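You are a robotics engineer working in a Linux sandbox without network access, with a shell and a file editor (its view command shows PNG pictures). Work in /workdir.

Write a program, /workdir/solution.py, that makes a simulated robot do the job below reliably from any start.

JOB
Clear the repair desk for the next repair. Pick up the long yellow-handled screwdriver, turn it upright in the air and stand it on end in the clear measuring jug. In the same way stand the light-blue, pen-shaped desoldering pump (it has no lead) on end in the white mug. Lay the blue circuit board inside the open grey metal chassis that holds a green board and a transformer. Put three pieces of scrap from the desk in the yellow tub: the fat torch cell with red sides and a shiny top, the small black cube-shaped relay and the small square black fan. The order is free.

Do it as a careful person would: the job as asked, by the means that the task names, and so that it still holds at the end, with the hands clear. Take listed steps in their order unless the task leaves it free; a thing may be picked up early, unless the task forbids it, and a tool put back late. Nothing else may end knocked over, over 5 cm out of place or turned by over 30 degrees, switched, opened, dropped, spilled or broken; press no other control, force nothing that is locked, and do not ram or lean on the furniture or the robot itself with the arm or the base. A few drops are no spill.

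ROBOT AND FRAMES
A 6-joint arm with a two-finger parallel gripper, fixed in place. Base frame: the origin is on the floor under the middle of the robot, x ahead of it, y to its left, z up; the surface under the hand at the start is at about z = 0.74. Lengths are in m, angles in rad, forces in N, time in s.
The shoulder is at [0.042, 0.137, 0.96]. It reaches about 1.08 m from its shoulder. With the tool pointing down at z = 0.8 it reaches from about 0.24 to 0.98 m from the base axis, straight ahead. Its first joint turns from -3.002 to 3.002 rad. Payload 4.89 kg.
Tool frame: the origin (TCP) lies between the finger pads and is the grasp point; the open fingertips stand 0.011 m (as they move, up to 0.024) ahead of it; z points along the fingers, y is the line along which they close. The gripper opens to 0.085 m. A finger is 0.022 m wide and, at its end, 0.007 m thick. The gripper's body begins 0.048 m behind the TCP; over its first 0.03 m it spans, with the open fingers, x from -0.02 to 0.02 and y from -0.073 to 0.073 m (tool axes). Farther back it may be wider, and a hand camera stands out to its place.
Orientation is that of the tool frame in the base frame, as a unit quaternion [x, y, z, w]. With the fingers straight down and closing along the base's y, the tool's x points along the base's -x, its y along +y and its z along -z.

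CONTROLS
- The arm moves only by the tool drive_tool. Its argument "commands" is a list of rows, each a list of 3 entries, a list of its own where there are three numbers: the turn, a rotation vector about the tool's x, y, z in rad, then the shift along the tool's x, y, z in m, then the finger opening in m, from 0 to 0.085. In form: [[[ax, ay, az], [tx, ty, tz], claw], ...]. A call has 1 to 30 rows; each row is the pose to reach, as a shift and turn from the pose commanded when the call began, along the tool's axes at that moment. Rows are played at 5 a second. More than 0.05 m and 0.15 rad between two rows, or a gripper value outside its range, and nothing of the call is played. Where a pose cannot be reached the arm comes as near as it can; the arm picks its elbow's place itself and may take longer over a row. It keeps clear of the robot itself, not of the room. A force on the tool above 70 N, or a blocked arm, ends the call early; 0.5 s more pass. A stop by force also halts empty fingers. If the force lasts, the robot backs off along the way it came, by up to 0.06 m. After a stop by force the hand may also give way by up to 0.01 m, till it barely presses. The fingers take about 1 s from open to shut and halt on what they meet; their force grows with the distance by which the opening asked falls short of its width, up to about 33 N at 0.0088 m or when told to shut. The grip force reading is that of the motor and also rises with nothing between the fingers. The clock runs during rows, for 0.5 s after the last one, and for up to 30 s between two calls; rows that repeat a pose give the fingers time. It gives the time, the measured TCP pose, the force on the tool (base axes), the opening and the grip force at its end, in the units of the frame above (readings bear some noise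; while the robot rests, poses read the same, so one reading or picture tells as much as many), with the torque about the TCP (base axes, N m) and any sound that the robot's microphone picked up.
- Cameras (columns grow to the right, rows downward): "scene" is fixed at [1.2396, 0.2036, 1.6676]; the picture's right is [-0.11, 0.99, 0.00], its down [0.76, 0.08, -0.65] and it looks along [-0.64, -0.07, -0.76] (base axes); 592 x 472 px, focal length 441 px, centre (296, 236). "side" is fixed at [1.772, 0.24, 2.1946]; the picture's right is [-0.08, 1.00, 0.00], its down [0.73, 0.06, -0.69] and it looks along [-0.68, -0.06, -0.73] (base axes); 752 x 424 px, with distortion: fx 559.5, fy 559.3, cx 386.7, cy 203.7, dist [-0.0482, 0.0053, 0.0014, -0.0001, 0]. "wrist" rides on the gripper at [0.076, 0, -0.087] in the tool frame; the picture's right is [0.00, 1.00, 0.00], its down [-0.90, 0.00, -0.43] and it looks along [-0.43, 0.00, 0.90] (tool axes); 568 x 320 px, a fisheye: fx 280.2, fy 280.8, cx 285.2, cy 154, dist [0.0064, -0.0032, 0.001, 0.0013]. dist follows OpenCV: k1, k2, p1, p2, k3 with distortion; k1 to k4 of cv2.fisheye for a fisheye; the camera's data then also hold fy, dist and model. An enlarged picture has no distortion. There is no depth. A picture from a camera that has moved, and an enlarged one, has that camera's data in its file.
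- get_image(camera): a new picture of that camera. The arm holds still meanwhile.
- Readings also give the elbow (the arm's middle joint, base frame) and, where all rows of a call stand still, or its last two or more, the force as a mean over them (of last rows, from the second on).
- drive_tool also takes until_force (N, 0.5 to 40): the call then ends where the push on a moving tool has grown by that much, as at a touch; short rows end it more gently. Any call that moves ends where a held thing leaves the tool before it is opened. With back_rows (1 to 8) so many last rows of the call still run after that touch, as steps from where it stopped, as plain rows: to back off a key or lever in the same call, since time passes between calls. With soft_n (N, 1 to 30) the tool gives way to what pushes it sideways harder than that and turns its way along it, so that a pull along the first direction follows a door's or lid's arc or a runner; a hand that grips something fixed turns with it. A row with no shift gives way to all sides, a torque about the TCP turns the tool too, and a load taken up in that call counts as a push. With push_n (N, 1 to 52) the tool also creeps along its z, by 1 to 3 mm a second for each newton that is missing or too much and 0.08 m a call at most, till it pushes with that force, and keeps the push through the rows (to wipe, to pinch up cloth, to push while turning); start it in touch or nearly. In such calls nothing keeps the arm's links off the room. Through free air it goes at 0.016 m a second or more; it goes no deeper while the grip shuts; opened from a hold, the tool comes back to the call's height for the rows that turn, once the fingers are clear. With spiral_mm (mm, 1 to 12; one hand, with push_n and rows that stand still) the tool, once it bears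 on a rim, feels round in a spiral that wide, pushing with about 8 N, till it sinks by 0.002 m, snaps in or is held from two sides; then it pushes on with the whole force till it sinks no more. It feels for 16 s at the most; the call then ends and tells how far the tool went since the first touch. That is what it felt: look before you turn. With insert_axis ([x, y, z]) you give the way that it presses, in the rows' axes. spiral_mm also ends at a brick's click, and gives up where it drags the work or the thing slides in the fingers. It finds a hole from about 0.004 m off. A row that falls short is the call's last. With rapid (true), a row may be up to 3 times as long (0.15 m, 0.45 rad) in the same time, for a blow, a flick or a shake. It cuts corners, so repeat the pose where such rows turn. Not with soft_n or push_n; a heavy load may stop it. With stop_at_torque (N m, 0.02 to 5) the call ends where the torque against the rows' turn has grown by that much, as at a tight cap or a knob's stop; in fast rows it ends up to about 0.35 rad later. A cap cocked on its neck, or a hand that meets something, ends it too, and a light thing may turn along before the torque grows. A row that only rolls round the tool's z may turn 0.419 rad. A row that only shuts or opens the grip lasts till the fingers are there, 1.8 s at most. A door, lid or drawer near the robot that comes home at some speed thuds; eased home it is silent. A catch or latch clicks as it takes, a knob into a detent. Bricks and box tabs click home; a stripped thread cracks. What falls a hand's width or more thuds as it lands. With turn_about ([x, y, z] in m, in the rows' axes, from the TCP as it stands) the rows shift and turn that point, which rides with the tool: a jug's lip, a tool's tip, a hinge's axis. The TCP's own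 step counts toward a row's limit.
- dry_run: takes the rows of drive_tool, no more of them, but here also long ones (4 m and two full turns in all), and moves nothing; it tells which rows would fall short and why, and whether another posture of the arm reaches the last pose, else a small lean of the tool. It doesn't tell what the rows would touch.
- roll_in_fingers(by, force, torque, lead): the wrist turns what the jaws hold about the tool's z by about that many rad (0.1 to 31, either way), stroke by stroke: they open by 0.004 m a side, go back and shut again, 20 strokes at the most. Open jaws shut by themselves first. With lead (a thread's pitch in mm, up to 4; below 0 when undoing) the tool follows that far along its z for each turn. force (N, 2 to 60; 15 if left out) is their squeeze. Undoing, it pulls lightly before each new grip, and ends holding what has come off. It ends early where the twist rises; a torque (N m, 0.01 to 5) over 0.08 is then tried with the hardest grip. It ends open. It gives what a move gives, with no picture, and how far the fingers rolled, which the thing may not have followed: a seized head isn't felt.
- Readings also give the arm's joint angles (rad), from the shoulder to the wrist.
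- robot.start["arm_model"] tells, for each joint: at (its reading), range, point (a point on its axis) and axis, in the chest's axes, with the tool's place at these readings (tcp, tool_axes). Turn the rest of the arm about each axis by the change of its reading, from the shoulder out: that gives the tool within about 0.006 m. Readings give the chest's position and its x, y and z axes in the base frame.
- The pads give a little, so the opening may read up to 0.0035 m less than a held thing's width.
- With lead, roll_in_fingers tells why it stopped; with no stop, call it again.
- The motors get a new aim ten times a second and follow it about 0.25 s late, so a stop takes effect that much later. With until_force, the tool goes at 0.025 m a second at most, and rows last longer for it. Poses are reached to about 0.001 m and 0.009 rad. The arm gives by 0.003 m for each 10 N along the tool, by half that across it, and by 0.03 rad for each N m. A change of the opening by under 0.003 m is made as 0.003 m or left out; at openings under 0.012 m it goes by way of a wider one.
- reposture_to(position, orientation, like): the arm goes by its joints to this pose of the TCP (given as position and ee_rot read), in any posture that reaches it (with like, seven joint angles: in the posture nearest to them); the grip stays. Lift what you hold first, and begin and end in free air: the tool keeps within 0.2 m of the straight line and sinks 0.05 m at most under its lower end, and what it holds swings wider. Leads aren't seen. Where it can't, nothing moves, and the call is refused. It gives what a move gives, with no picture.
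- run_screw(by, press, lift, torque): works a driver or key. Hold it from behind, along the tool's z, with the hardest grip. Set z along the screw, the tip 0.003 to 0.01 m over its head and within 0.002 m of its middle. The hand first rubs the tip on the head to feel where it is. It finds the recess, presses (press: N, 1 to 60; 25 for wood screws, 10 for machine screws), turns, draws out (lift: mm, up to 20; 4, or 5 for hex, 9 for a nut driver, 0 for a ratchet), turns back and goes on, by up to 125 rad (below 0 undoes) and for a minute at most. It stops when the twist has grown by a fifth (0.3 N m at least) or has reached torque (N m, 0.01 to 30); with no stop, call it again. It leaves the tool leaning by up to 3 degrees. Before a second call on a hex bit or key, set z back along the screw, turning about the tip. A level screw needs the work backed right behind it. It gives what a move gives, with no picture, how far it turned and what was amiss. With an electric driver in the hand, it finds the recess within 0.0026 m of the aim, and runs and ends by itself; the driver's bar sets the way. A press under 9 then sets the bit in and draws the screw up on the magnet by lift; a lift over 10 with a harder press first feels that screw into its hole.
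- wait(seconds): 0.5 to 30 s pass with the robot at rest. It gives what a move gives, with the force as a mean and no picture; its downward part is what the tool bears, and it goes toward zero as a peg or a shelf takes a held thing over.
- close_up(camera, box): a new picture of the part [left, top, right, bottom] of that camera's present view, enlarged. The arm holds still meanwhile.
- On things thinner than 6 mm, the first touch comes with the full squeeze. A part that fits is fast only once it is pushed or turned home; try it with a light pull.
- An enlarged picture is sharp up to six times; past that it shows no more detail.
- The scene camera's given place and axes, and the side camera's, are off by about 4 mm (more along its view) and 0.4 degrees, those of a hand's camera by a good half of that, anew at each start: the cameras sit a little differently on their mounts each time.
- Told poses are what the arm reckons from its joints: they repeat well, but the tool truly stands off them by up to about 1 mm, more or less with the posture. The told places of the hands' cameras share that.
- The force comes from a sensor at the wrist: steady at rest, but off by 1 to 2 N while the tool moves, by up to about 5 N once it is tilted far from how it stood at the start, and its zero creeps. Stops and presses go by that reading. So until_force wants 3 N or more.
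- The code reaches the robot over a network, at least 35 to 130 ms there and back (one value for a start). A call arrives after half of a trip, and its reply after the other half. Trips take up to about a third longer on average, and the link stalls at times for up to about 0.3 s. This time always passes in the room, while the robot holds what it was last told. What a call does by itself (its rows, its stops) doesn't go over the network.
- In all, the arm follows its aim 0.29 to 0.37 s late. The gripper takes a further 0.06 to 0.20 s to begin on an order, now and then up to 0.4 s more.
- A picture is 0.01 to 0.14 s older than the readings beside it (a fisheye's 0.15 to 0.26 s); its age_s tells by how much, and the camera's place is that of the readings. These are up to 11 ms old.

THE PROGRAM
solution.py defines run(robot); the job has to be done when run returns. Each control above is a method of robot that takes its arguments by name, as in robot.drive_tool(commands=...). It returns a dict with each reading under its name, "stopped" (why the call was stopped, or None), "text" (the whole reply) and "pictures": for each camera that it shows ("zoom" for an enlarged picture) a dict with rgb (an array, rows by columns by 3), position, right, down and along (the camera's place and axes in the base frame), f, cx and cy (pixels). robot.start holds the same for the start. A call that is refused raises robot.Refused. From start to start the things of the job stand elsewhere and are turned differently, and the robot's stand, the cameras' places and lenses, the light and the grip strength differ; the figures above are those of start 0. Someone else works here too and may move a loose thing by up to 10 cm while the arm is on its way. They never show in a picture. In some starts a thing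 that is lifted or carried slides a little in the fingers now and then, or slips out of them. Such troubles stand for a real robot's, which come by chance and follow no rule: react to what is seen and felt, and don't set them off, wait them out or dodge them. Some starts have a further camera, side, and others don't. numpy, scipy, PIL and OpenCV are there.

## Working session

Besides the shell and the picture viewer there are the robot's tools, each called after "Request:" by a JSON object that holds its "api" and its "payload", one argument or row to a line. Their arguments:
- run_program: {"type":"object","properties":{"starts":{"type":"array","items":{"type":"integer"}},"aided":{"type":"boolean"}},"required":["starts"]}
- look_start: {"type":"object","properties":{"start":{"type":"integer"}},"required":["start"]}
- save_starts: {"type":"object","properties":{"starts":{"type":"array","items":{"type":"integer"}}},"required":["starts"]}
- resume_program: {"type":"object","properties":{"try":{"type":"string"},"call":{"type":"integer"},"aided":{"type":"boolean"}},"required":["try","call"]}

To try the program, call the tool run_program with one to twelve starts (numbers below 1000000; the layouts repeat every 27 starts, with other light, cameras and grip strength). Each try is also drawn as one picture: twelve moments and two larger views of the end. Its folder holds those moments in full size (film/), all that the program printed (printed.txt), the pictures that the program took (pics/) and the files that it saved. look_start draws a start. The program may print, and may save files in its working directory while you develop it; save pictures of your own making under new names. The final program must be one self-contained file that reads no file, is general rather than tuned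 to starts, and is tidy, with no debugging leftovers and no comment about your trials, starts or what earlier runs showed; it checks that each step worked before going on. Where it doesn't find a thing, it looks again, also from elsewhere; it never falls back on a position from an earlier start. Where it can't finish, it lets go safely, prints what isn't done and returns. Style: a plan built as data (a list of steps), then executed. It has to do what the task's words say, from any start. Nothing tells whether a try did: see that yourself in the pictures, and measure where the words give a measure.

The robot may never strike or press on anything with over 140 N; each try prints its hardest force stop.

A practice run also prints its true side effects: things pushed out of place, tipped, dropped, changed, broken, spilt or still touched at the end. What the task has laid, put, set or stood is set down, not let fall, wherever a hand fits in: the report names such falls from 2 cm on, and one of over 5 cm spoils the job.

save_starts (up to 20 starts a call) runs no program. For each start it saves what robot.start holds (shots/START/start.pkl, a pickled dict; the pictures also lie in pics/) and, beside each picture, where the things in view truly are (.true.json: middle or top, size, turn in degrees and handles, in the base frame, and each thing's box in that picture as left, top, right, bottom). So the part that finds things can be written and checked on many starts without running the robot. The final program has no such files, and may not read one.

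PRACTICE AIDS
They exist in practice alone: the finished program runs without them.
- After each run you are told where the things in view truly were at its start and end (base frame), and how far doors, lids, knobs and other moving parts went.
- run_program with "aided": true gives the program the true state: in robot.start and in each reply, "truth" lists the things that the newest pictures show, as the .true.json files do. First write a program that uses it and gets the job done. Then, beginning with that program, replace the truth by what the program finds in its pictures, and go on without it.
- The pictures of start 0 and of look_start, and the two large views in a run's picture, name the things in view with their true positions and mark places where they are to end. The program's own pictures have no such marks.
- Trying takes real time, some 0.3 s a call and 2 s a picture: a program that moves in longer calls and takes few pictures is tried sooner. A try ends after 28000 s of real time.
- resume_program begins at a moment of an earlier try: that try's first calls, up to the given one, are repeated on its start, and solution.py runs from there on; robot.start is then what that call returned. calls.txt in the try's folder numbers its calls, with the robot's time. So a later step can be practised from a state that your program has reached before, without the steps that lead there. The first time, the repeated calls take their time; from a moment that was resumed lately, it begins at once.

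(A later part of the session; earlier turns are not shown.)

View /workdir/v/a.png

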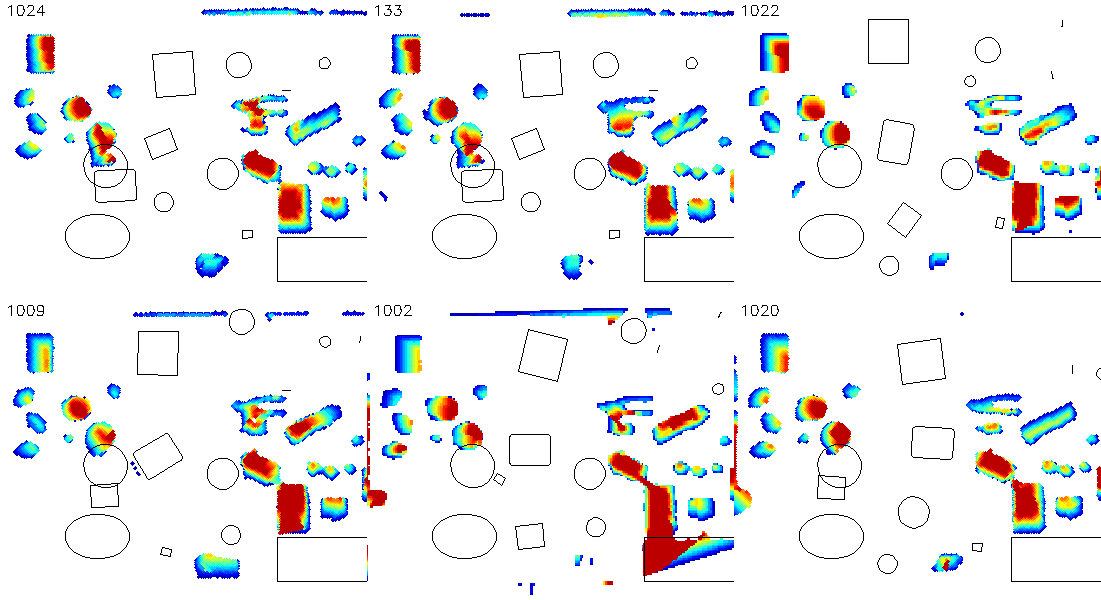

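```bash
cd /workdir && ls && wc -l src/*.py && cat src/i_poses.py
```

```text
bak
build.sh
cal1.pkl
cal1.py
cal2.py
cal3.pkl
cal3.py
cal4.py
carry.py
common.py
cs.py
deskframe.py
ed.py
falls.py
feas.py
fitdims.py
hull.py
inhand.py
lg.py
lib.py
mkprobe.py
mont.py
o1.txt
o2.txt
pics
runs
shots
show.py
solution.py
src
st.py
start0
summ.py
t1.py
t10.py
t11.py
t12.py
t13.py
t14.py
t15.py
t16.py
t2.py
t3.py
t4.py
t5.py
t6.py
t7.py
t8.py
t9.py
tc.py
tc2.py
tc3.py
td.py
te.py
tm.py
tmp.py
tp.py
tp0.txt
tp1.txt
tp2.py
ts.py
ts0.txt
ts1.txt
tv.py
tvlib.py
v
   113 src/a_head.py
    97 src/b_arm.py
    79 src/c_solid.py
   175 src/d_shapes.py
   180 src/e_plan.py
   132 src/g_vision.py
   161 src/h_find.py
   296 src/i_poses.py
   114 src/i_zhand.py
   204 src/j_look.py
   268 src/k_work.py
    26 src/probe_lib.py
    22 src/x_creep.py
     1 src/x_frames.py
    19 src/x_grip.py
     7 src/x_handpic.py
    50 src/x_probe.py
    36 src/x_survey.py
    29 src/x_touch.py
    23 src/z_dev.py
  2032 total
# ---------------------------------------------------------------- choosing poses

BACK_OFF = 0.07
WAY_BACK = at(0, 0, -BACK_OFF * np.array([0, 1, 0.5, 0.25, 0.75]))
LEAN = 0.09


def with_load(hand, shape, held, margin=0.001):
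    """The spheres of the hand and of the thing that it holds."""
    points = placed(held, shape.skin)
    return np.concatenate([hand, np.c_[points, np.full(len(points), margin)]])


def awkwardness(joints):
    """A cost for postures close to a joint's end or to a stretched arm; infinite for those out of reach."""
    spare = np.minimum(joints - JOINT_LOW, JOINT_HIGH - joints)
    cost = ramp(spare, 0.3, 0).max(-1) ** 2 + ramp(np.abs(np.sin(joints[..., 4])), 0.55, 0.3) ** 2
    return np.nan_to_num(cost, nan=np.inf)


def tightness(gaps, wanted):
    return np.maximum(1 - gaps / wanted, 0) ** 2


def survey_postures(desk, count=12):
    """Postures high over the desk from which the hand's camera sees all of it several times."""
    points = desk.points[::4, ::4][desk.beyond[::4, ::4] < 0]
    outward = unit((points - SHOULDER) * (1, 1, 0))
    points = np.concatenate([points, (points + 0.15 * outward + 0.12 * UP)[length(points - SHOULDER) > 0.75]])
    ring, heading = combinations(np.arange(4), np.radians(np.arange(-130, 131, 10) + RANDOM.uniform(-5, 5)))
    reach, tilt = np.array([0.43, 0.56, 0.66, 0.64])[ring], np.array([-0.42, -0.2, 0.0, 0.3])[ring]
    tools = pose(SHOULDER) @ turn('z', heading) @ at(reach, 0, HIGH - SHOULDER[2]) @ turn('y', np.pi - tilt)
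    joints = joints_for(tools)
    free = Room().clearance(joints, hand_spheres(OPEN)) > 0.02
    local = placed(inverse(tools @ CAMERA), points)
    across, down = local[..., 0] / local[..., 2], local[..., 1] / local[..., 2]
    seen = (local[..., 2] > 0) & (np.abs(across) < 0.55) & (down > -0.55) & (down < 0.15)
    wanted, chosen = 1 / (1 + (length(points - points.mean(0)) / 0.5) ** 4), []
    while len(chosen) < count and free.any():
        chosen.append(np.argmax((seen @ wanted + 1) * free))
        wanted[seen[chosen[-1]]] *= 0.45
        free &= length(tools[:, :3, 3] - tools[chosen[-1], :3, 3]) > 0.11
    return joints[sorted(chosen, key=lambda k: heading[k])]


def look_postures(room, name, joints, hand, earlier):
    """Postures, the best first, that give the hand's camera a clear view of a thing, unlike the earlier views."""
    shape, count = room.shapes[name], 2500
    middle, distance = placed(room.where[name], shape.middle), RANDOM.uniform(0.22, 0.42, count) + shape.radius
    slant, (heading, roll) = RANDOM.uniform(0.1, 0.9, count), RANDOM.uniform(-np.pi, np.pi, (2, count))
    cameras = (pose(middle) @ turn('z', heading) @ turn('y', np.pi - slant) @ at(0, 0, -distance) @ turn('z', roll)
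               @ turn('x', RANDOM.uniform(-0.25, -0.12, count)) @ turn('y', RANDOM.normal(0, 0.12, count)))
    postures = joints_for(cameras @ inverse(CAMERA))
    own, aim = placed(inverse(CAMERA), hand[:, :3]), unit(placed(inverse(cameras), middle))
    beside = np.arccos(np.clip(aim @ unit(own).T, -1, 1)) - hand[:, 3] / length(own)
    cost = (0.7 * joint_span(postures, joints) + awkwardness(postures) + np.abs(slant - 0.35) + distance
            + 2 * tightness(beside[:, own[:, 2] > 0.05].min(1), 0.8 * shape.radius / distance) + np.abs(aim[:, 0]))
    for view in earlier:
        cost += 2 * ramp(length(unit(view.eye - middle) - unit(cameras[:, :3, 3] - middle)), 0.6, 0.1)
    best = np.argsort(cost)[:400]
    rays = middle + (cameras[best, None, :3, 3] - middle) * np.linspace(0.15, 1, 25)[:, None]
    hidden = tightness(room.distance(rays, without=(name, 'clutter', *room.contents(name))).min(1), 0.05)
    gaps = room.clearance(postures[best], hand)
    order = np.argsort(cost[best] + 3 * hidden + 3 * tightness(gaps, 0.045))
    return postures[best[order[gaps[order] > 0.02]]]


@dataclass
class Grasp:
    """The tool's pose in the frame of the thing, and the opening with which it comes."""
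    tool: np.ndarray
    width: float
    opening: float
    cost: float


def grasps(room, name, grips):
    """The ways in which the hand can take a thing by these grips, the best first."""
    frame, found = room.where[name], []
    for grip in grips:
        pitches = np.arange(-0.2, 1.11, 0.1) if grip.pitch else np.arange(-1, 1.01, 0.125)
        yaw, pitch, roll, flip = combinations(grip.yaws, pitches, (-0.14, -0.07, 0, 0.07, 0.14), (0, np.pi))
        tools = pose(grip.spot) @ turn('z', yaw) @ turn('x', roll) @ turn('y', np.pi - pitch) @ turn('z', flip)
        x, y, z = np.abs(tools[:, 2, :3].T)
        for play in (0.012, 0.006):
            opening = min(OPEN, grip.width + 2 * play)
            uneven = y * (opening + grip.width + 0.01) / 2
            lowest = np.maximum(0.003, grip.lowest - uneven)
            bite = (grip.spot[2] - lowest - 0.011 * x - (opening / 2 + 0.005) * y) / z
            cost = (grip.cost + 0.8 * (pitch - grip.pitch) ** 2 + 6 * np.abs(roll) + 40 * (0.012 - play)
                    + 2 * ramp(uneven, 0.007, 0.011))
            poses, usable = tools @ at(0, 0, bite - fingertip(grip.width)), lowest + uneven < grip.lowest + 0.005
            for back in WAY_BACK:
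                joints = joints_for(frame @ poses[usable] @ back)
                gaps = room.clearance(joints, hand_spheres(opening), (name, 'clutter'), True)
                loose = room.clearance(joints, hand_spheres(opening), room.where, True)
                cost[usable] += 0.3 * (awkwardness(joints) + 2 * tightness(gaps, 0.022) + 1.5 * tightness(loose, 0.014))
                usable[usable] = gaps > 0.003
            found += [Grasp(poses[k], grip.width, opening, cost[k]) for k in np.flatnonzero(usable)]
    return sorted(found, key=lambda grasp: grasp.cost)


def trouble(room, name):
    """The cost of the best way to reach a thing, or to reach into a container."""
    if room.shapes[name].floor:
        above = room.where[name][:3, 3] + np.outer(np.arange(0.24, 0.45, 0.03), UP)
        return 4 * tightness(0.08 + room.distance(above, 0.08, (name, 'clutter')).min(), 0.14)
    for grips, detour in ((room.shapes[name].grips, 0), (room.shapes[name].slides, 9)):
        if found := grasps(room, name, grips):
            return found[0].cost + detour
    return np.inf


def places_round(frame, distances, spins=(0.0,)):
    way, far, spin = combinations(round_angles(12), distances, spins)
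    way = way + RANDOM.uniform(-0.2, 0.2, len(way))
    return at(far * np.cos(way), far * np.sin(way)) @ frame @ turn('z', spin)


def best_slide(room, name, targets, drawback, limit):
    """A grasp, the tool's motion and the target for the slide of least effort and drawback(target), below the limit."""
    shape, frame, best = room.shapes[name], room.where[name], None
    holds = grasps(room, name, shape.slides)[:30]
    if not holds:
        return None
    tools, pressing = np.array([hold.tool for hold in holds]), np.array([[hold.width == 0] for hold in holds])

    def tools_at(place, share):
        """Fingers that only press on the thing come more upright on the way."""
        return place @ tools @ twisted(0.45 * share * pressing * np.cross(tools[:, 2, :3], UP))

    moving, fingers = (name, *room.contents(name)), hand_spheres(0.045)
    for target in targets:
        places = between(frame, target, 6)
        swept, ends = placed(places, shape.skin), tools_at(target, 1)
        if room.distance(swept, without=moving + FLAT).min() < 0.006 or room.desk.overhang(swept[-1]).max() > 0:
            continue
        gaps = np.min([room.clearance(joints_for(poses), fingers, (*moving, 'clutter'), True)
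                       for poses in (*map(tools_at, places, np.arange(1, 6) / 6), *ends @ WAY_BACK[:, None])], 0)
        effort = (0.6 * ([hold.cost for hold in holds] + 3 * tightness(gaps, 0.022))
                  + 3 * apart(frame, target) + 0.5 * length(turn_vector(inverse(frame) @ target))
                  + 0.015 * (room.distance(swept, without=moving) < 0.008).sum())
        k = effort.argmin()
        if gaps[k] > 0.004 and effort[k] < limit and (cost := effort[k] + drawback(target)) < limit:
            best, limit = (holds[k], inverse(frame @ tools[k]) @ ends[k], target), cost
    return best


# ---------------------------------------------------------------- the kinds of step

@dataclass
class Placing:
    """The thing's poses in the frame of its container: over it, down in it, and leant on the rim if it is a rod."""
    over: np.ndarray
    down: np.ndarray
    leant: np.ndarray
    further: float
    cost: float


@dataclass(frozen=True)
class Lay:
    """Lay a thing in an open box; the weights favour its lying level, firm on what is under it, and to one side."""
    thing: str
    into: str
    level: float = 1.0
    firm: float = 0.0
    aside: float = 0.0
    play = 0.004

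    def __str__(self):
        return f'put the {self.thing} in the {self.into}'

    def placing(self, room, held, width, posture):
        """The lowest place in the box to which the hand can lower the thing and where it can open."""
        shape, box, frame = room.shapes[self.thing], room.shapes[self.into], room.where[self.into]
        fingers = hand_spheres(min(OPEN, width + 2 * self.play))
        hand = with_load(fingers, shape, held, -0.003)

        def judge(spots, _=None, raised=np.linspace(0, 0.1, 7)):
            corners = placed(spots, shape.corners)
            low = corners[..., 2].min(1) - box.floor
            fall = placed(spots, shape.middle)[:, 2] - box.floor - shape.middle[2]
            unsupported = np.clip(room.distance((frame @ spots)[:, :3, 3], without=(self.thing,)), 0, fall)
            cost = (30 * fall + 40 * np.maximum(fall - 0.016, 0) + 150 * np.maximum(fall - 0.038, 0)
                    + 300 * np.maximum(-low, 0) + 2 * self.level * (1 - spots[:, 2, 2]) + self.firm * unsupported
                    + self.aside * (np.minimum(corners[..., 0].max(1), -corners[..., 0].min(1)) / shape.half[0] - 1)
                    + 500 * np.maximum((np.abs(corners[..., :2]) - box.half[:2] + 0.005).max((1, 2)), 0))
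            gaps = np.full(len(spots), FAR)
            for height in raised:
                some = gaps > -0.006
                joints = joints_for(frame @ at(0, 0, height) @ spots[some] @ inverse(held))
                gaps[some] = np.minimum(gaps[some], room.clearance(joints, hand, (self.thing,), True) - 0.02 * height)
                strain = awkwardness(joints) + tightness(room.arm_gap(joints), 0.035)
                cost[some] += np.fmin(strain + 0.5 * joint_span(joints, posture), 9) / len(raised)
            return -cost - 3 * tightness(gaps, 0.007) - 0.3 * tightness(gaps, 0.02)

        count = 4000
        level = turn('z', RANDOM.uniform(-np.pi, np.pi, count))
        lean = np.cross((level @ inverse(held))[:, :3, 2], -UP) * RANDOM.uniform(0, 1, (count, 1))
        turned = twisted(lean + RANDOM.normal(0, 0.08, (count, 3))) @ level
        corners = placed(turned, shape.corners)
        x, y = (RANDOM.uniform(0, 1, (count, 2)) * (2 * box.half[:2] - 0.012 - np.ptp(corners[..., :2], axis=1))
                - box.half[:2] + 0.006 - corners[..., :2].min(1)).T
        spots = at(x, y, box.floor - corners[..., 2].min(1) + RANDOM.uniform(0, 0.2, count) ** 2) @ turned
        spots = spots[~np.isnan(joints_for(frame @ spots @ inverse(held))[:, 0])]
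        spots = spots[room.distance(placed(frame @ spots, shape.skin), without=(self.thing,)).min(1) > 0.002][:600]
        if not len(spots):
            return None
        spot, mark = max((climb(judge, spot, [0.005] * 3 + [0.12] * 3, 0.08, 0.002, 24)
                          for spot in spots[np.argsort(-judge(spots, raised=(0, 0.055)))[:4]]), key=itemgetter(1))
        lower = joints_for(frame @ at(0, 0, -0.002 * np.arange(1, 8)) @ spot @ inverse(held))
        further = 0.002 * np.cumprod(room.clearance(lower, fingers, (self.thing,), True) > 0.002).sum()
        return Placing(at(0, 0, 0.1) @ spot, spot, None, further, -mark) if -mark < 8 else None

    def resting_poses(self, room):
        """Poses, in the frame of the box, in which the thing may have come to lie; most near its last known one."""
        shape, box, frame, count = room.shapes[self.thing], room.shapes[self.into], room.where[self.into], 5000
        last = inverse(frame) @ room.where[self.thing]
        x, y, yaw = (RANDOM.normal(0, (0.03, 0.03, 1.5), (count, 3)) * RANDOM.uniform(0, 1, (count, 1)) ** 2).T
        tipped = twisted(RANDOM.normal(0, (1, 1, 0), (count, 3)) * RANDOM.choice((0, 0.3, 1.2), (count, 1)))
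        poses = (at(last[0, 3] + x, last[1, 3] + y) @ tipped @ turn('z', np.arctan2(last[1, 0], last[0, 0]) + yaw)
                 @ pose(-shape.middle))
        corners = placed(poses, shape.corners)
        poses[:, 2, 3] += box.floor - corners[..., 2].min(1)
        poses = poses[np.all(np.abs(corners[..., :2]) < box.half[:2], (1, 2))]
        sunk = np.ones(len(poses), bool)
        while sunk.any():
            points = placed(frame @ poses[sunk], shape.skin)
            sunk[sunk] = room.distance(points, without=(self.thing, 'clutter')).min(1) < -0.004
            poses[sunk, 2, 3] += 0.01
        return poses

    def fulfilled(self, room, poses):
        """Whether the thing, at these poses in the frame of the box, lies down inside it."""
        middle, box = placed(poses, room.shapes[self.thing].middle), room.shapes[self.into]
        return np.all(np.abs(middle[..., :2]) < box.half[:2] - 0.008, -1) & (middle[..., 2] < 1.6 * box.half[2])


@dataclass(frozen=True)
class Stand:
    """Stand a rod, tip down, in a vessel."""
    thing: str
    into: str
    play = 0.009

    def __str__(self):
        return f'stand the {self.thing} in the {self.into}'

    def leaning(self, room, spin, lean):
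        """Frames at the rod's tip, with z along the rod, in which it stands on the floor and touches the rim."""
        vessel, rod = room.shapes[self.into], room.shapes[self.thing].parts[0]
        wall = vessel.parts[0]
        at_rim = np.sign(lean) * (wall.top[0] - wall.wall - rod.foot[0] / np.cos(lean))
        at_floor = at_rim - (wall.span[1] - vessel.floor) * np.tan(lean)
        return turn('z', spin) @ at(at_floor, 0, vessel.floor) @ turn('y', lean)

    def tip_down(self, room, roll=0.0):
        rod = room.shapes[self.thing]
        return turn('y', np.pi / 2) @ turn('x', roll) @ at(-rod.half[0], 0, -rod.middle[2])

    def placing(self, room, held, width, posture):
        """The best turn of the hand for lowering the rod in the middle of the vessel and leaning it on the rim."""
        vessel, fingers, closing = room.shapes[self.into], hand_spheres(width + 2 * self.play), inverse(held)[:3, 1]
        spin, lean = combinations(round_angles(48), (-LEAN, LEAN))
        tip_down = self.tip_down(room, -np.arctan2(closing[2], closing[1]))
        down, leant = at(0, 0, vessel.floor) @ turn('z', spin) @ tip_down, self.leaning(room, spin, lean) @ tip_down
        over, cost, gaps = at(0, 0, 2 * vessel.half[2] + 0.03) @ down, 0.0, FAR
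        way_down = at(0, 0, np.linspace(0, 2 * vessel.half[2] + 0.03, 10))[:, None] @ down @ inverse(held)
        for tools in (*way_down, *leant @ inverse(held) @ WAY_BACK[:, None]):
            joints = joints_for(room.where[self.into] @ tools)
            gaps = np.minimum(gaps, room.clearance(joints, fingers, (self.thing,)))
            far = room.clearance(joints, fingers, (self.thing, self.into))
            cost += np.fmin(awkwardness(joints) / 9 + joint_span(joints, posture) / 75, 9) + 0.1 * tightness(far, 0.045)
        cost += 2 * tightness(gaps, 0.01)
        k = np.argmin(cost)
        return Placing(over[k], down[k], leant[k], 0.012, cost[k]) if gaps[k] > -0.002 else None

    def resting_poses(self, room):
        """Poses, in the frame of the vessel, in which the rod may have come to lean."""
        return self.leaning(room, *combinations(round_angles(60), np.arange(0.05, 0.6, 0.05))) @ self.tip_down(room)

    def fulfilled(self, room, poses):
        """Whether the rod, at these poses in the frame of the vessel, stands inside it."""
        tips = poses @ inverse(self.tip_down(room))
        return (length(tips[..., :3, 3]) < 1.3 * room.shapes[self.into].parts[0].top[0]) & (tips[..., 2, 2] > 0.75)


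@dataclass(frozen=True)
class PushBack:
    """Return a container to its place, if it had to be slid aside."""
    thing: str

    def __str__(self):
        return f'push the {self.thing} back to its place'
```

```bash
cd /workdir && cat src/k_work.py
```

```text
# ---------------------------------------------------------------- doing the job

NEAR_HOME = 0.036


class Worker:
    """Carries out the steps of the plan, checking each move by sight and touch."""

    def __init__(self, robot):
        self.room = Room()
        self.hand = Hand(robot, self.room)
        self.scout = Scout(self.hand, self.room)
        self.tried, self.taken_at = [], None

    def choose_grasp(self, step):
        """The best grasp with which the thing can also be set down in its place; None if there is none."""
        room, tried, best = self.room, [], (None, np.inf)
        frame = room.where[step.thing]

        def cost(grasp):
            tool = frame @ grasp.tool
            again = sum(np.abs(tool - other).max() < 0.2 and apart(tool, other) < 0.02 for other in self.tried)
            return grasp.cost + 0.6 * again + 0.15 * joint_span(self.hand.joints, joints_for(tool))

        choices = [(cost(grasp), grasp) for grasp in grasps(room, step.thing, room.shapes[step.thing].grips)]
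        for effort, grasp in sorted(choices, key=itemgetter(0)):
            held = inverse(grasp.tool)
            kind = np.r_[held[:3, 2], 5 * held[:3, 3], 40 * grasp.width]
            if effort + 0.2 * len(tried) > best[1]:
                break
            if all(length(kind - other) > 0.22 for other in tried):
                tried.append(kind)
                placing = step.placing(room, held, grasp.width, joints_for(frame @ grasp.tool))
                note('  grasp', held[:3, 2], grasp.opening, effort, placing and placing.cost)  # DEV
                if placing:
                    best = min(best, (grasp, effort + max(placing.cost - 1.8, 0)), key=itemgetter(1))
        return best[0]

    @contextmanager
    def holding(self, name, grasp):
        """Bring the fingers round a thing, watching that it stays where it is, and shut them; back off afterwards."""
        hand, target = self.hand, self.room.where[name] @ grasp.tool
        self.tried.append(target)
        hand.grip(grasp.opening)
        hand.go(joints_for(target @ at(0, 0, -BACK_OFF)))
        try:
            for back in (0.03, 0.0, None):
                if not self.scout.track(name, [self.scout.wrist_view()]):
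                    raise Setback(f'the {name} has been moved')
                if back is not None and hand.feel_towards(self.room.where[name] @ grasp.tool @ at(0, 0, -back)) > 0.007:
                    raise Setback(f'the fingers met something on the way to the {name}')
            if grasp.width:
                hand.grip(0)
                note('shut', name, hand.width, hand.reading['contact_force'])  # DEV
                if abs(hand.width - grasp.width) > 0.005 + 0.14 * grasp.width:
                    self.room.upset.add(name)
                    raise Setback(f'the fingers did not close on the {name}')
            yield
        finally:
            if not hand.load:
                hand.grip(grasp.opening)
            hand.glide(hand.aim @ at(0, 0, (target - hand.aim)[2, 3] / target[2, 2] - BACK_OFF), 0.01)

    def slide(self, name, targets, drawback, limit):
        """Slide a thing over the desk to the best of the targets; False if none is worth it."""
        hand, way = self.hand, best_slide(self.room, name, targets, drawback, limit)
        if way is None:
            return False
        grasp, motion, place = way
        note('SLIDE', name, limit, grasp.cost, (place - self.room.where[name])[:2, 3])  # DEV
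        with self.holding(name, grasp):
            hand.glide(at(0, 0, 0.001 if grasp.width else -0.001) @ hand.aim)
            hand.glide(hand.aim @ motion, 0.005, until_force=12.0)
            note('slid', hand.reading['contact_force'])  # DEV
            self.room.move(name, place)
        self.scout.inspect(name)
        return True

    def make_room(self, step, grasp):
        """Slide the container, the thing or what stands beside it, if the hand lacks room; True if that was done."""
        room = self.room
        taking, placing, effort = trouble(room, step.thing), trouble(room, step.into), grasp.cost if grasp else np.inf

        def drawback(moved, frame):
            return sum(trouble(room.supposing(moved, frame), name) for name in (step.thing, step.into))

        options = [(step.into, taking - 0.7)] * bool(placing > 2) + [(step.thing, effort - 0.7)] * bool(effort > 2)
        options += [(name, taking - 3.7) for name, frame in room.where.items()
                    if taking > 5 and room.shapes[name].floor and apart(frame, room.where[step.thing]) < 0.3]
        for moved, limit in options:
            ways = ((0.06, 0.09, 0.12, 0.15),) if room.shapes[moved].floor else ((0.045, 0.09), (0.0, -0.4, 0.4))
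            if self.slide(moved, places_round(room.where[moved], *ways), partial(drawback, moved), limit + placing):
                return True
        return False

    def push_back(self, name):
        """Slide a thing back to where it first stood, if it is no longer there."""
        where, home = self.room.where, self.room.at_first.get(name)
        if home is not None and apart(where[name], home) > NEAR_HOME:
            self.scout.inspect(name)
            targets = [home, *places_round(home, (0.01, 0.02, 0.03))]
            self.slide(name, targets, lambda frame: 50 * apart(frame, home), np.inf)
            if apart(where[name], home) > NEAR_HOME:
                raise Setback(f'the {name} does not slide back')

    def pick_up(self, step):
        name = step.thing
        self.scout.inspect(step.into)
        for slides_left in (2, 1, 0):
            self.scout.inspect(name)
            grasp = self.choose_grasp(step)
            if not (slides_left and self.make_room(step, grasp)):
                break
        if grasp is None:
            raise Setback(f'the hand has no room to take the {name}')
        with self.holding(name, grasp):
            self.taken_at = self.hand.aim
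            self.hand.take(name)

    def bring_over(self, step):
        """Carry the thing over its place, seeing how it sits in the hand and whether the container is still there."""
        hand, room, scout, placing = self.hand, self.room, self.scout, None
        for _ in range(7):
            views = [scout.wrist_view()]
            if isinstance(step, Stand):
                solids = hand.carried() + [(room.shapes[step.into], room.where[step.into])] * bool(placing)
                views += scout.scene_views(np.concatenate([placed(frame, shape.corners) for shape, frame in solids]))
            planned, slid = hand.held, scout.fit_load(views)
            if placing and not scout.track(step.into, views):
                scout.inspect(step.into)
            elif placing and slid < 0.005:
                hand.held = pose(hand.held[:3, 3], planned[:3, :3])
                return placing
            placing = step.placing(room, hand.held, hand.width, hand.joints)
            if placing is None:
                break
            note('placing', placing.cost, placing.down[:3, 3], placing.down[2, :3], placing.further, self.tool_for(step, placing.down)[2, :3])  # DEV
            hand.go(joints_for(self.tool_for(step, placing.over)))
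        raise Setback(f'the hand cannot bring the {step.thing} into the {step.into}')

    def tool_for(self, step, spot, higher=0.0):
        """The tool's pose that puts the held thing at this spot of its container."""
        return at(0, 0, higher) @ self.room.where[step.into] @ spot @ inverse(self.hand.held)

    def lower(self, step, placing):
        """Lower the thing till it touches; returns its height over the planned place, or None if that went wrong."""
        hand = self.hand
        hand.glide(self.tool_for(step, placing.over))
        over = hand.aim
        short = hand.feel_towards(self.tool_for(step, placing.down, -placing.further)) - placing.further
        note('down', short, hand.reading['contact_force'])  # DEV
        if short < 0.012 and self.scout.track(step.into, [self.scout.wrist_view()], 0.018):
            return short
        hand.glide(over)
        return None

    def set_down(self, step):
        hand = self.hand
        for _ in range(3):
            placing = self.bring_over(step)
            short = self.lower(step, placing)
            if short is not None:
                break
            self.scout.inspect(step.into)
        else:
            raise Setback(f'the {step.thing} does not go into the {step.into}')
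        if placing.leant is None:
            hand.let_go(step.play)
            hand.glide(at(0, 0, 0.09) @ hand.aim, 0.01)
        else:
            hand.glide(self.tool_for(step, placing.leant, short + 0.001), 0.004)
            hand.let_go(step.play)
            hand.glide(hand.aim @ at(0, 0, -BACK_OFF), 0.01)

    def is_done(self, step):
        """Look, from up to three sides, whether the thing is in its container as the step asks."""
        room, scout = self.room, self.scout
        shape, box, frame = room.shapes[step.thing], room.shapes[step.into], room.where.get(step.into)
        if frame is None or step.thing not in room.where:
            return False
        if np.any(np.abs((inverse(frame) @ room.where[step.thing])[:2, 3]) > box.half[:2] + 0.01):
            return False
        views, poses = [scout.wrist_view()], step.resting_poses(room)
        poses = frame @ poses[step.fulfilled(room, poses)]
        while len(poses):
            if box.parts[0].wall:
                views[-1].without([(box, frame)], [(box.rim, frame)])
            judge = partial(score, shape, views[-1:], least_sight=0.5)
            marks = judge(poses, 0.002) - apart(poses, room.where[step.thing])
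            found, mark = max((climb(judge, start, [0.002] * 3 + [0.04] * 3, shape.radius, 0.0012)
                               for start in poses[np.argsort(-marks)[:4]]), key=itemgetter(1))
            note('done?', step.thing, mark, (inverse(frame) @ found)[:3, 3], found[2, :3])  # DEV
            if mark > SEEN + 0.04 and step.fulfilled(room, inverse(frame) @ found):
                room.where[step.thing], room.inside[step.thing] = found, step.into
                return True
            more = scout.look_at(step.thing, views) if len(views) < 3 else []
            if not more:
                break
            views += more
        return False

    def put_back(self):
        """Set the held thing down where it was taken or, failing that, right below the hand."""
        hand = self.hand
        with suppress(Setback):
            hand.go(joints_for(self.taken_at @ at(0, 0, -BACK_OFF)))
            hand.feel_towards(self.taken_at)
        for shape, frame in hand.carried():
            with suppress(Setback):
                hand.feel_towards(at(0, 0, DESK - placed(frame, shape.corners)[:, 2].min()) @ hand.aim)
                hand.let_go(0.006)
                hand.glide(hand.aim @ at(0, 0, -BACK_OFF))

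    def attempt(self, step):
        """Try a step once; returns what went wrong, or None."""
        try:
            if self.room.clutter is None:
                self.scout.survey()
                if len(self.room.where) < len(SHAPES):
                    self.scout.survey()
            if isinstance(step, PushBack):
                self.push_back(step.thing)
            elif step.thing not in self.room.inside and not self.is_done(step):
                self.pick_up(step)
                self.set_down(step)
                if not self.is_done(step):
                    raise Setback(f'the {step.thing} is not seen in the {step.into}')
                note('DONE', step.thing, self.hand.reading['t'])  # DEV
        except Setback as setback:
            note('SETBACK', self.hand.reading['t'], setback)  # DEV
            if self.hand.load:
                self.put_back()
            return setback
        return None

    def withdraw(self):
        with suppress(Setback):
            self.hand.go(joints_for(self.hand.rest))


PLAN = [
    Lay('board', 'chassis', level=6.0, firm=36.0),
    Lay('fan', 'tub', aside=1.5),
    Lay('cell', 'tub', level=10.0),
    Lay('relay', 'tub'),
    PushBack('tub'),
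    PushBack('jug'),
    PushBack('mug'),
    Stand('screwdriver', 'jug'),
    Stand('pump', 'mug'),
]


def run(robot):
    variant(robot)  # DEV
    worker, setbacks = Worker(robot), {}
    for tries in (4, 2, 2):
        for step in PLAN:
            for _ in range(tries):
                setbacks[step] = worker.attempt(step)
                if setbacks[step] is None or isinstance(setbacks[step], Missing):
                    break
    worker.withdraw()
    worker.room.desk and worker.scout.scene_views(worker.room.desk.points[worker.room.desk.beyond < 0])  # DEV
    for step, setback in setbacks.items():
        if setback:
            print(f'Not done: {step} ({setback}).')
```

```bash
cd /workdir && cat src/a_head.py src/e_plan.py
```

```text
"""Clear the repair desk: find each thing in the pictures, carry it clear of the room and set it down in its place."""
from contextlib import contextmanager, suppress
from copy import copy
from dataclasses import dataclass, field
from functools import cached_property, partial
from operator import itemgetter

import cv2
import numpy as np
from scipy import ndimage
from scipy.spatial.transform import Rotation

DESK = 0.74
HIGH = 1.25
UP = np.array([0.0, 0.0, 1.0])
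OPEN = 0.085
GRID = 0.005
RANDOM = np.random.default_rng(0)


class Setback(Exception):
    """A step did not go as it should; it may be tried again."""


class Blocked(Setback):
    """There is no clear way to a posture."""


class Missing(Setback):
    """A thing is not seen, from near by or anywhere on the desk."""


# ---------------------------------------------------------------- poses (4 x 4 matrices, or stacks of them)

def pose(position=(0, 0, 0), axes=np.eye(3)):
    position, axes = np.asarray(position, float), np.asarray(axes, float)
    out = np.zeros(np.broadcast_shapes(position.shape[:-1], axes.shape[:-2]) + (4, 4))
    out[..., :3, :3], out[..., :3, 3], out[..., 3, 3] = axes, position, 1
    return out


def turn(axis, angle):
    """The pose that turns by angle about 'x', 'y' or 'z'."""
    vectors = np.multiply.outer(angle, np.eye(3)['xyz'.index(axis)])
    return pose(axes=Rotation.from_rotvec(vectors.reshape(-1, 3)).as_matrix().reshape(np.shape(angle) + (3, 3)))


def at(x, y, z=0.0):
    return pose(np.stack(np.broadcast_arrays(x, y, z), -1))


def twisted(vectors):
    return pose(axes=Rotation.from_rotvec(vectors).as_matrix())


def on_desk(x, y, yaw=0.0):
    return at(x, y, DESK) @ turn('z', yaw)


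def inverse(frame):
    back = np.swapaxes(frame[..., :3, :3], -1, -2)
    return pose(-(back @ frame[..., :3, 3:])[..., 0], back)


def rotated(frame, vectors):
    return np.asarray(vectors, float) @ np.swapaxes(frame[..., :3, :3], -1, -2)


def placed(frame, points):
    origin = frame[..., :3, 3]
    return rotated(frame, points) + (origin if np.ndim(points) == 1 else origin[..., None, :])


def length(vectors):
    return np.sqrt(np.einsum('...i,...i', vectors, vectors))


def apart(frame, other):
    return length(frame[..., :3, 3] - other[..., :3, 3])


def unit(vectors):
    vectors = np.asarray(vectors, float)
    return vectors / np.maximum(length(vectors), 1e-9)[..., None]


def turn_vector(frame):
    return Rotation.from_matrix(frame[..., :3, :3]).as_rotvec()


def between(start, end, count):
    """Poses on the straight way from start (left out) to end."""
    change, share = inverse(start) @ end, np.arange(1, count + 1)[:, None] / count
    return start @ pose(share * change[:3, 3]) @ twisted(share * turn_vector(change))


def ramp(values, zero, one):
    return np.clip((values - zero) / (one - zero), 0, 1)


def mean_of(values, weights):
    return (values * weights).sum(-1) / (weights.sum(-1) + 1e-12)


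def combinations(*choices):
    """Every combination of the choices, one flat array for each."""
    return [axis.ravel() for axis in np.meshgrid(*choices, indexing='ij')]


def round_angles(count):
    return np.arange(count) * 2 * np.pi / count


# ---------------------------------------------------------------- keeping clear

FAR = 0.06
CRUISE = DESK + 0.18
STAND = [Part((0.145, 0.175), (0.7, 0.8), frame=pose((0.015, -0.045, 0))),
         Part(0.07, (0.8, 1.03), rounding=1, frame=pose((0.06, 0, 0)))]
MAST = Part(0.035, (0.8, 2.5), rounding=1, frame=pose((-0.09, -0.17, 0)))


class Room:
    """What is known of the desk: where each thing stands, and the low clutter between them."""

    def __init__(self):
        self.shapes, self.where, self.at_first, self.inside, self.upset = dict(SHAPES), {}, {}, {}, set()
        self.desk = self.clutter = None

    def solids(self, without=()):
        return [(self.shapes[name], frame) for name, frame in self.where.items() if name not in without]

    def in_front(self, name, eye):
        """The solids that stand between the eye and a thing."""
        rays = np.linspace(placed(self.where[name], self.shapes[name].corners), eye, 40).reshape(-1, 3)
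        return [(shape, frame) for shape, frame in self.solids((name, *self.contents(name)))
                if np.all(np.abs(placed(inverse(frame), rays) - shape.middle) < shape.half, 1).any()
                and not (shape.floor and name in self.upset)]

    def contents(self, name):
        return [thing for thing, container in self.inside.items() if container == name]

    def move(self, name, frame):
        """Note a thing's new place, turned as little as its symmetry allows; what is in it goes along."""
        old = self.where.get(name, frame)
        alike = frame @ turn('z', round_angles(max(1, self.shapes[name].symmetry)))
        self.where[name] = alike[np.argmax(alike[:, :3, 0] @ old[:3, 0])]
        for thing in self.contents(name):
            self.where[thing] = self.where[name] @ inverse(old) @ self.where[thing]

    def supposing(self, name, frame):
        """The room as it would be with a thing at another place."""
        room = copy(self)
        room.where = dict(self.where)
        room.move(name, frame)
        return room

    def distance(self, points, radii=0.0, without=()):
        """Distance from spheres to the nearest thing or clutter, up to FAR."""
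        radii = np.broadcast_to(radii, points.shape[:-1]).ravel()
        flat = points.reshape(-1, 3)
        gaps = np.full(len(flat), FAR)
        for shape, frame in self.solids(without):
            local = placed(inverse(frame), flat)
            near = np.flatnonzero(np.all(np.abs(local - shape.middle) < shape.half + (radii + gaps)[:, None], 1))
            for part in shape.parts if len(near) else ():
                gaps[near] = np.minimum(gaps[near], part.distance(local[near]) - radii[near])
        if self.clutter is not None and 'clutter' not in without:
            gaps = np.minimum(gaps, self.clutter.distance(flat) - radii)
        return gaps.reshape(points.shape[:-1])

    def arm_gap(self, joints):
        """The least gap from the arm's links to the things on the desk, for each posture."""
        links = link_spheres(joints)
        return self.distance(links[..., :3], links[..., 3], ('clutter',)).min(-1)

    def peril(self, points):
        """How bad a fall from each point would be: from high up, near the desk's edge or into a vessel."""
        harm = 3 * ramp(points[:, 2], CRUISE, CRUISE + 0.4) + 6 * ramp(self.desk.overhang(points), -0.12, 0.02)
        for name in set(VESSELS) & set(self.where):
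            harm += 5 * ramp(length((points - self.where[name][:3, 3])[:, :2]) - SHAPES[name].half[1], 0.04, 0)
        return harm

    def clearance(self, joints, hand, without=(), on_purpose=False):
        """The least gap for each posture; on_purpose lets the fingers and their load come down to the desk."""
        joints = np.atleast_2d(joints)
        least = np.full(len(joints), -1.0)
        valid = ~np.isnan(joints[:, 0])
        if valid.any():
            body = body_spheres(joints[valid], hand)
            centres, radii = body[..., :3], body[..., 3]
            gaps = np.minimum(self.distance(centres, radii, without), MAST.distance(centres) - radii)
            over_desk = np.where(on_purpose & (radii < 0.015), FAR, centres[..., 2] - radii - DESK)
            least[valid] = np.minimum(np.minimum(gaps, over_desk).min(1), own_clearance(body, len(hand)))
        return least


def body_spheres(joints, hand):
    """The arm's spheres followed by those of the hand, in the base frame."""
    centres = placed(tool_pose(joints), hand[:, :3])
    radii = np.broadcast_to(hand[:, 3:], centres.shape[:-1] + (1,))
    return np.concatenate([link_spheres(joints), np.concatenate([centres, radii], -1)], -2)


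def own_clearance(body, hand_count):
    """The least gap from the hand and wrist to the robot's stand, upper arm and forearm."""
    def gap(a, b):
        squares = (a[..., :3] ** 2).sum(-1)[:, :, None] + (b[..., :3] ** 2).sum(-1)[:, None]
        spans = np.sqrt(np.maximum(squares - 2 * a[..., :3] @ np.swapaxes(b[..., :3], 1, 2), 0))
        return (spans - a[:, :, None, 3] - b[:, None, :, 3]).min((1, 2))

    outer, hand = body[:, 24::2], body[:, -hand_count::2]
    gaps = [(part.distance(outer[..., :3]) - outer[..., 3]).min(1) - 0.015 for part in STAND]
    return np.min(gaps + [gap(outer, body[:, :10]) - 0.01, gap(hand, body[:, 12:24]) + 0.02], 0)


def joint_line(start, end, step=0.012):
    """Postures from start (left out) to end, about step apart at the hand."""
    return np.linspace(start, end, int(np.ceil(joint_span(start, end) / step)) + 2)[1:]


def joint_span(start, end):
    return length((end - start) * (0.8, 0.8, 0.55, 0.3, 0.3, 0.15))


def burden(room, route, hand, loaded):
    """The cost of a route: its length and bends, its low stretches and, with a load, those where a fall does harm."""
    line = np.concatenate([route[:1]] + [joint_line(a, b, 0.04) for a, b in zip(route, route[1:])])
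    tools = tool_pose(line)
    dearness = 1 + 3 * ramp(placed(tools, hand[::7, :3])[..., 2].min(1), CRUISE, CRUISE - 0.1)
    if loaded:
        dearness += room.peril(tools[:, :3, 3])
    return joint_span(line[:-1], line[1:]) @ dearness[1:] + 0.1 * len(route)


def find_route(room, start, goal, hand, loaded):
    """Postures from start to goal, high over the loose things, whose straight joint-space links keep clear; or None."""
    ends = np.array([start, goal])
    at_ends = room.clearance(ends, hand)

    def free_part(a, b, margin):
        line = joint_line(a, b)
        eased = np.minimum(0.8 * at_ends, at_ends - 0.002) + 0.06 * joint_span(ends, line[:, None])
        clear = room.clearance(line, hand) > np.minimum(margin, eased.min(1))
        return (line, True) if clear.all() else (line[:max(0, np.argmin(clear) - 1)], False)

    def wander(node):
        tool = tool_pose(node)
        shift = RANDOM.normal(0, 0.06, 3) + 0.2 * RANDOM.random(2) ** 2 @ (UP, -tool[:3, 2])
        return joints_for(pose(shift) @ tool @ twisted(RANDOM.normal(0, RANDOM.choice([0.1, 0.3]), 3)))

    def raised(node):
        tool = tool_pose(node)
        rise, inward = CRUISE - placed(tool, hand[:, :3])[:, 2].min(), unit((SHOULDER - tool[:3, 3]) * (1, 1, 0))
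        if rise > 0.02 and length(np.diff(tool_pose(ends)[:, :2, 3], axis=0)) > 0.12:
            for lifted in joints_for(pose(rise * (UP + np.outer((0, 0.5, 1), inward))) @ tool):
                if lifted[2] > 0.35 and free_part(node, lifted, 0.035)[1]:
                    return lifted
        return node

    def grow(margin, tries):
        trees = [[[first]], [[last]]]
        for k in range(tries):
            tree, other = trees[k % 2], trees[1 - k % 2]
            branch = tree[RANDOM.integers(len(tree))]
            target = wander(branch[-1]) if RANDOM.random() < 0.75 else other[RANDOM.integers(len(other))][-1]
            line = [] if np.isnan(target[0]) else free_part(branch[-1], target, margin)[0]
            if len(line) > 1:
                tree.append(branch + [line[-1]])
                nearest = min(other, key=lambda b: joint_span(b[-1], line[-1]) * RANDOM.uniform(0.5, 1))
                if free_part(line[-1], nearest[-1], margin)[1]:
                    return (tree[-1] + nearest[::-1])[::1 - 2 * (k % 2)]
        return None

    def improve(route, margin):
        least = burden(room, route, hand, loaded)
        for _ in range(100 * (len(route) - 2) + 250 * loaded):
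            i, j = np.sort(RANDOM.choice(len(route), 2, replace=False))
            noise = RANDOM.normal(0, 0.3, 6) * RANDOM.random() ** 2
            node = joints_for(tool_pose(RANDOM.dirichlet([0.7] * (j + 1 - i)) @ route[i:j + 1] + noise))
            part = [route[i], *[node] * bool(RANDOM.random() < 0.8 and not np.isnan(node[0])), route[j]]
            cost = burden(room, route[:i] + part + route[j + 1:], hand, loaded)
            if cost < least - 0.02 and all(free_part(a, b, margin)[1] for a, b in zip(part, part[1:])):
                route, least = route[:i] + part + route[j + 1:], cost
        return route

    first, last = raised(start), raised(goal)
    for margin, tries in ((0.035, 120), (0.02, 200), (0.008, 400), (0.003, 600)):
        route = [first, last] if free_part(first, last, margin)[1] else grow(margin, tries)
        if route:
            return [start] * (first is not start) + improve(route, margin) + [goal] * (last is not goal)
    return None
```

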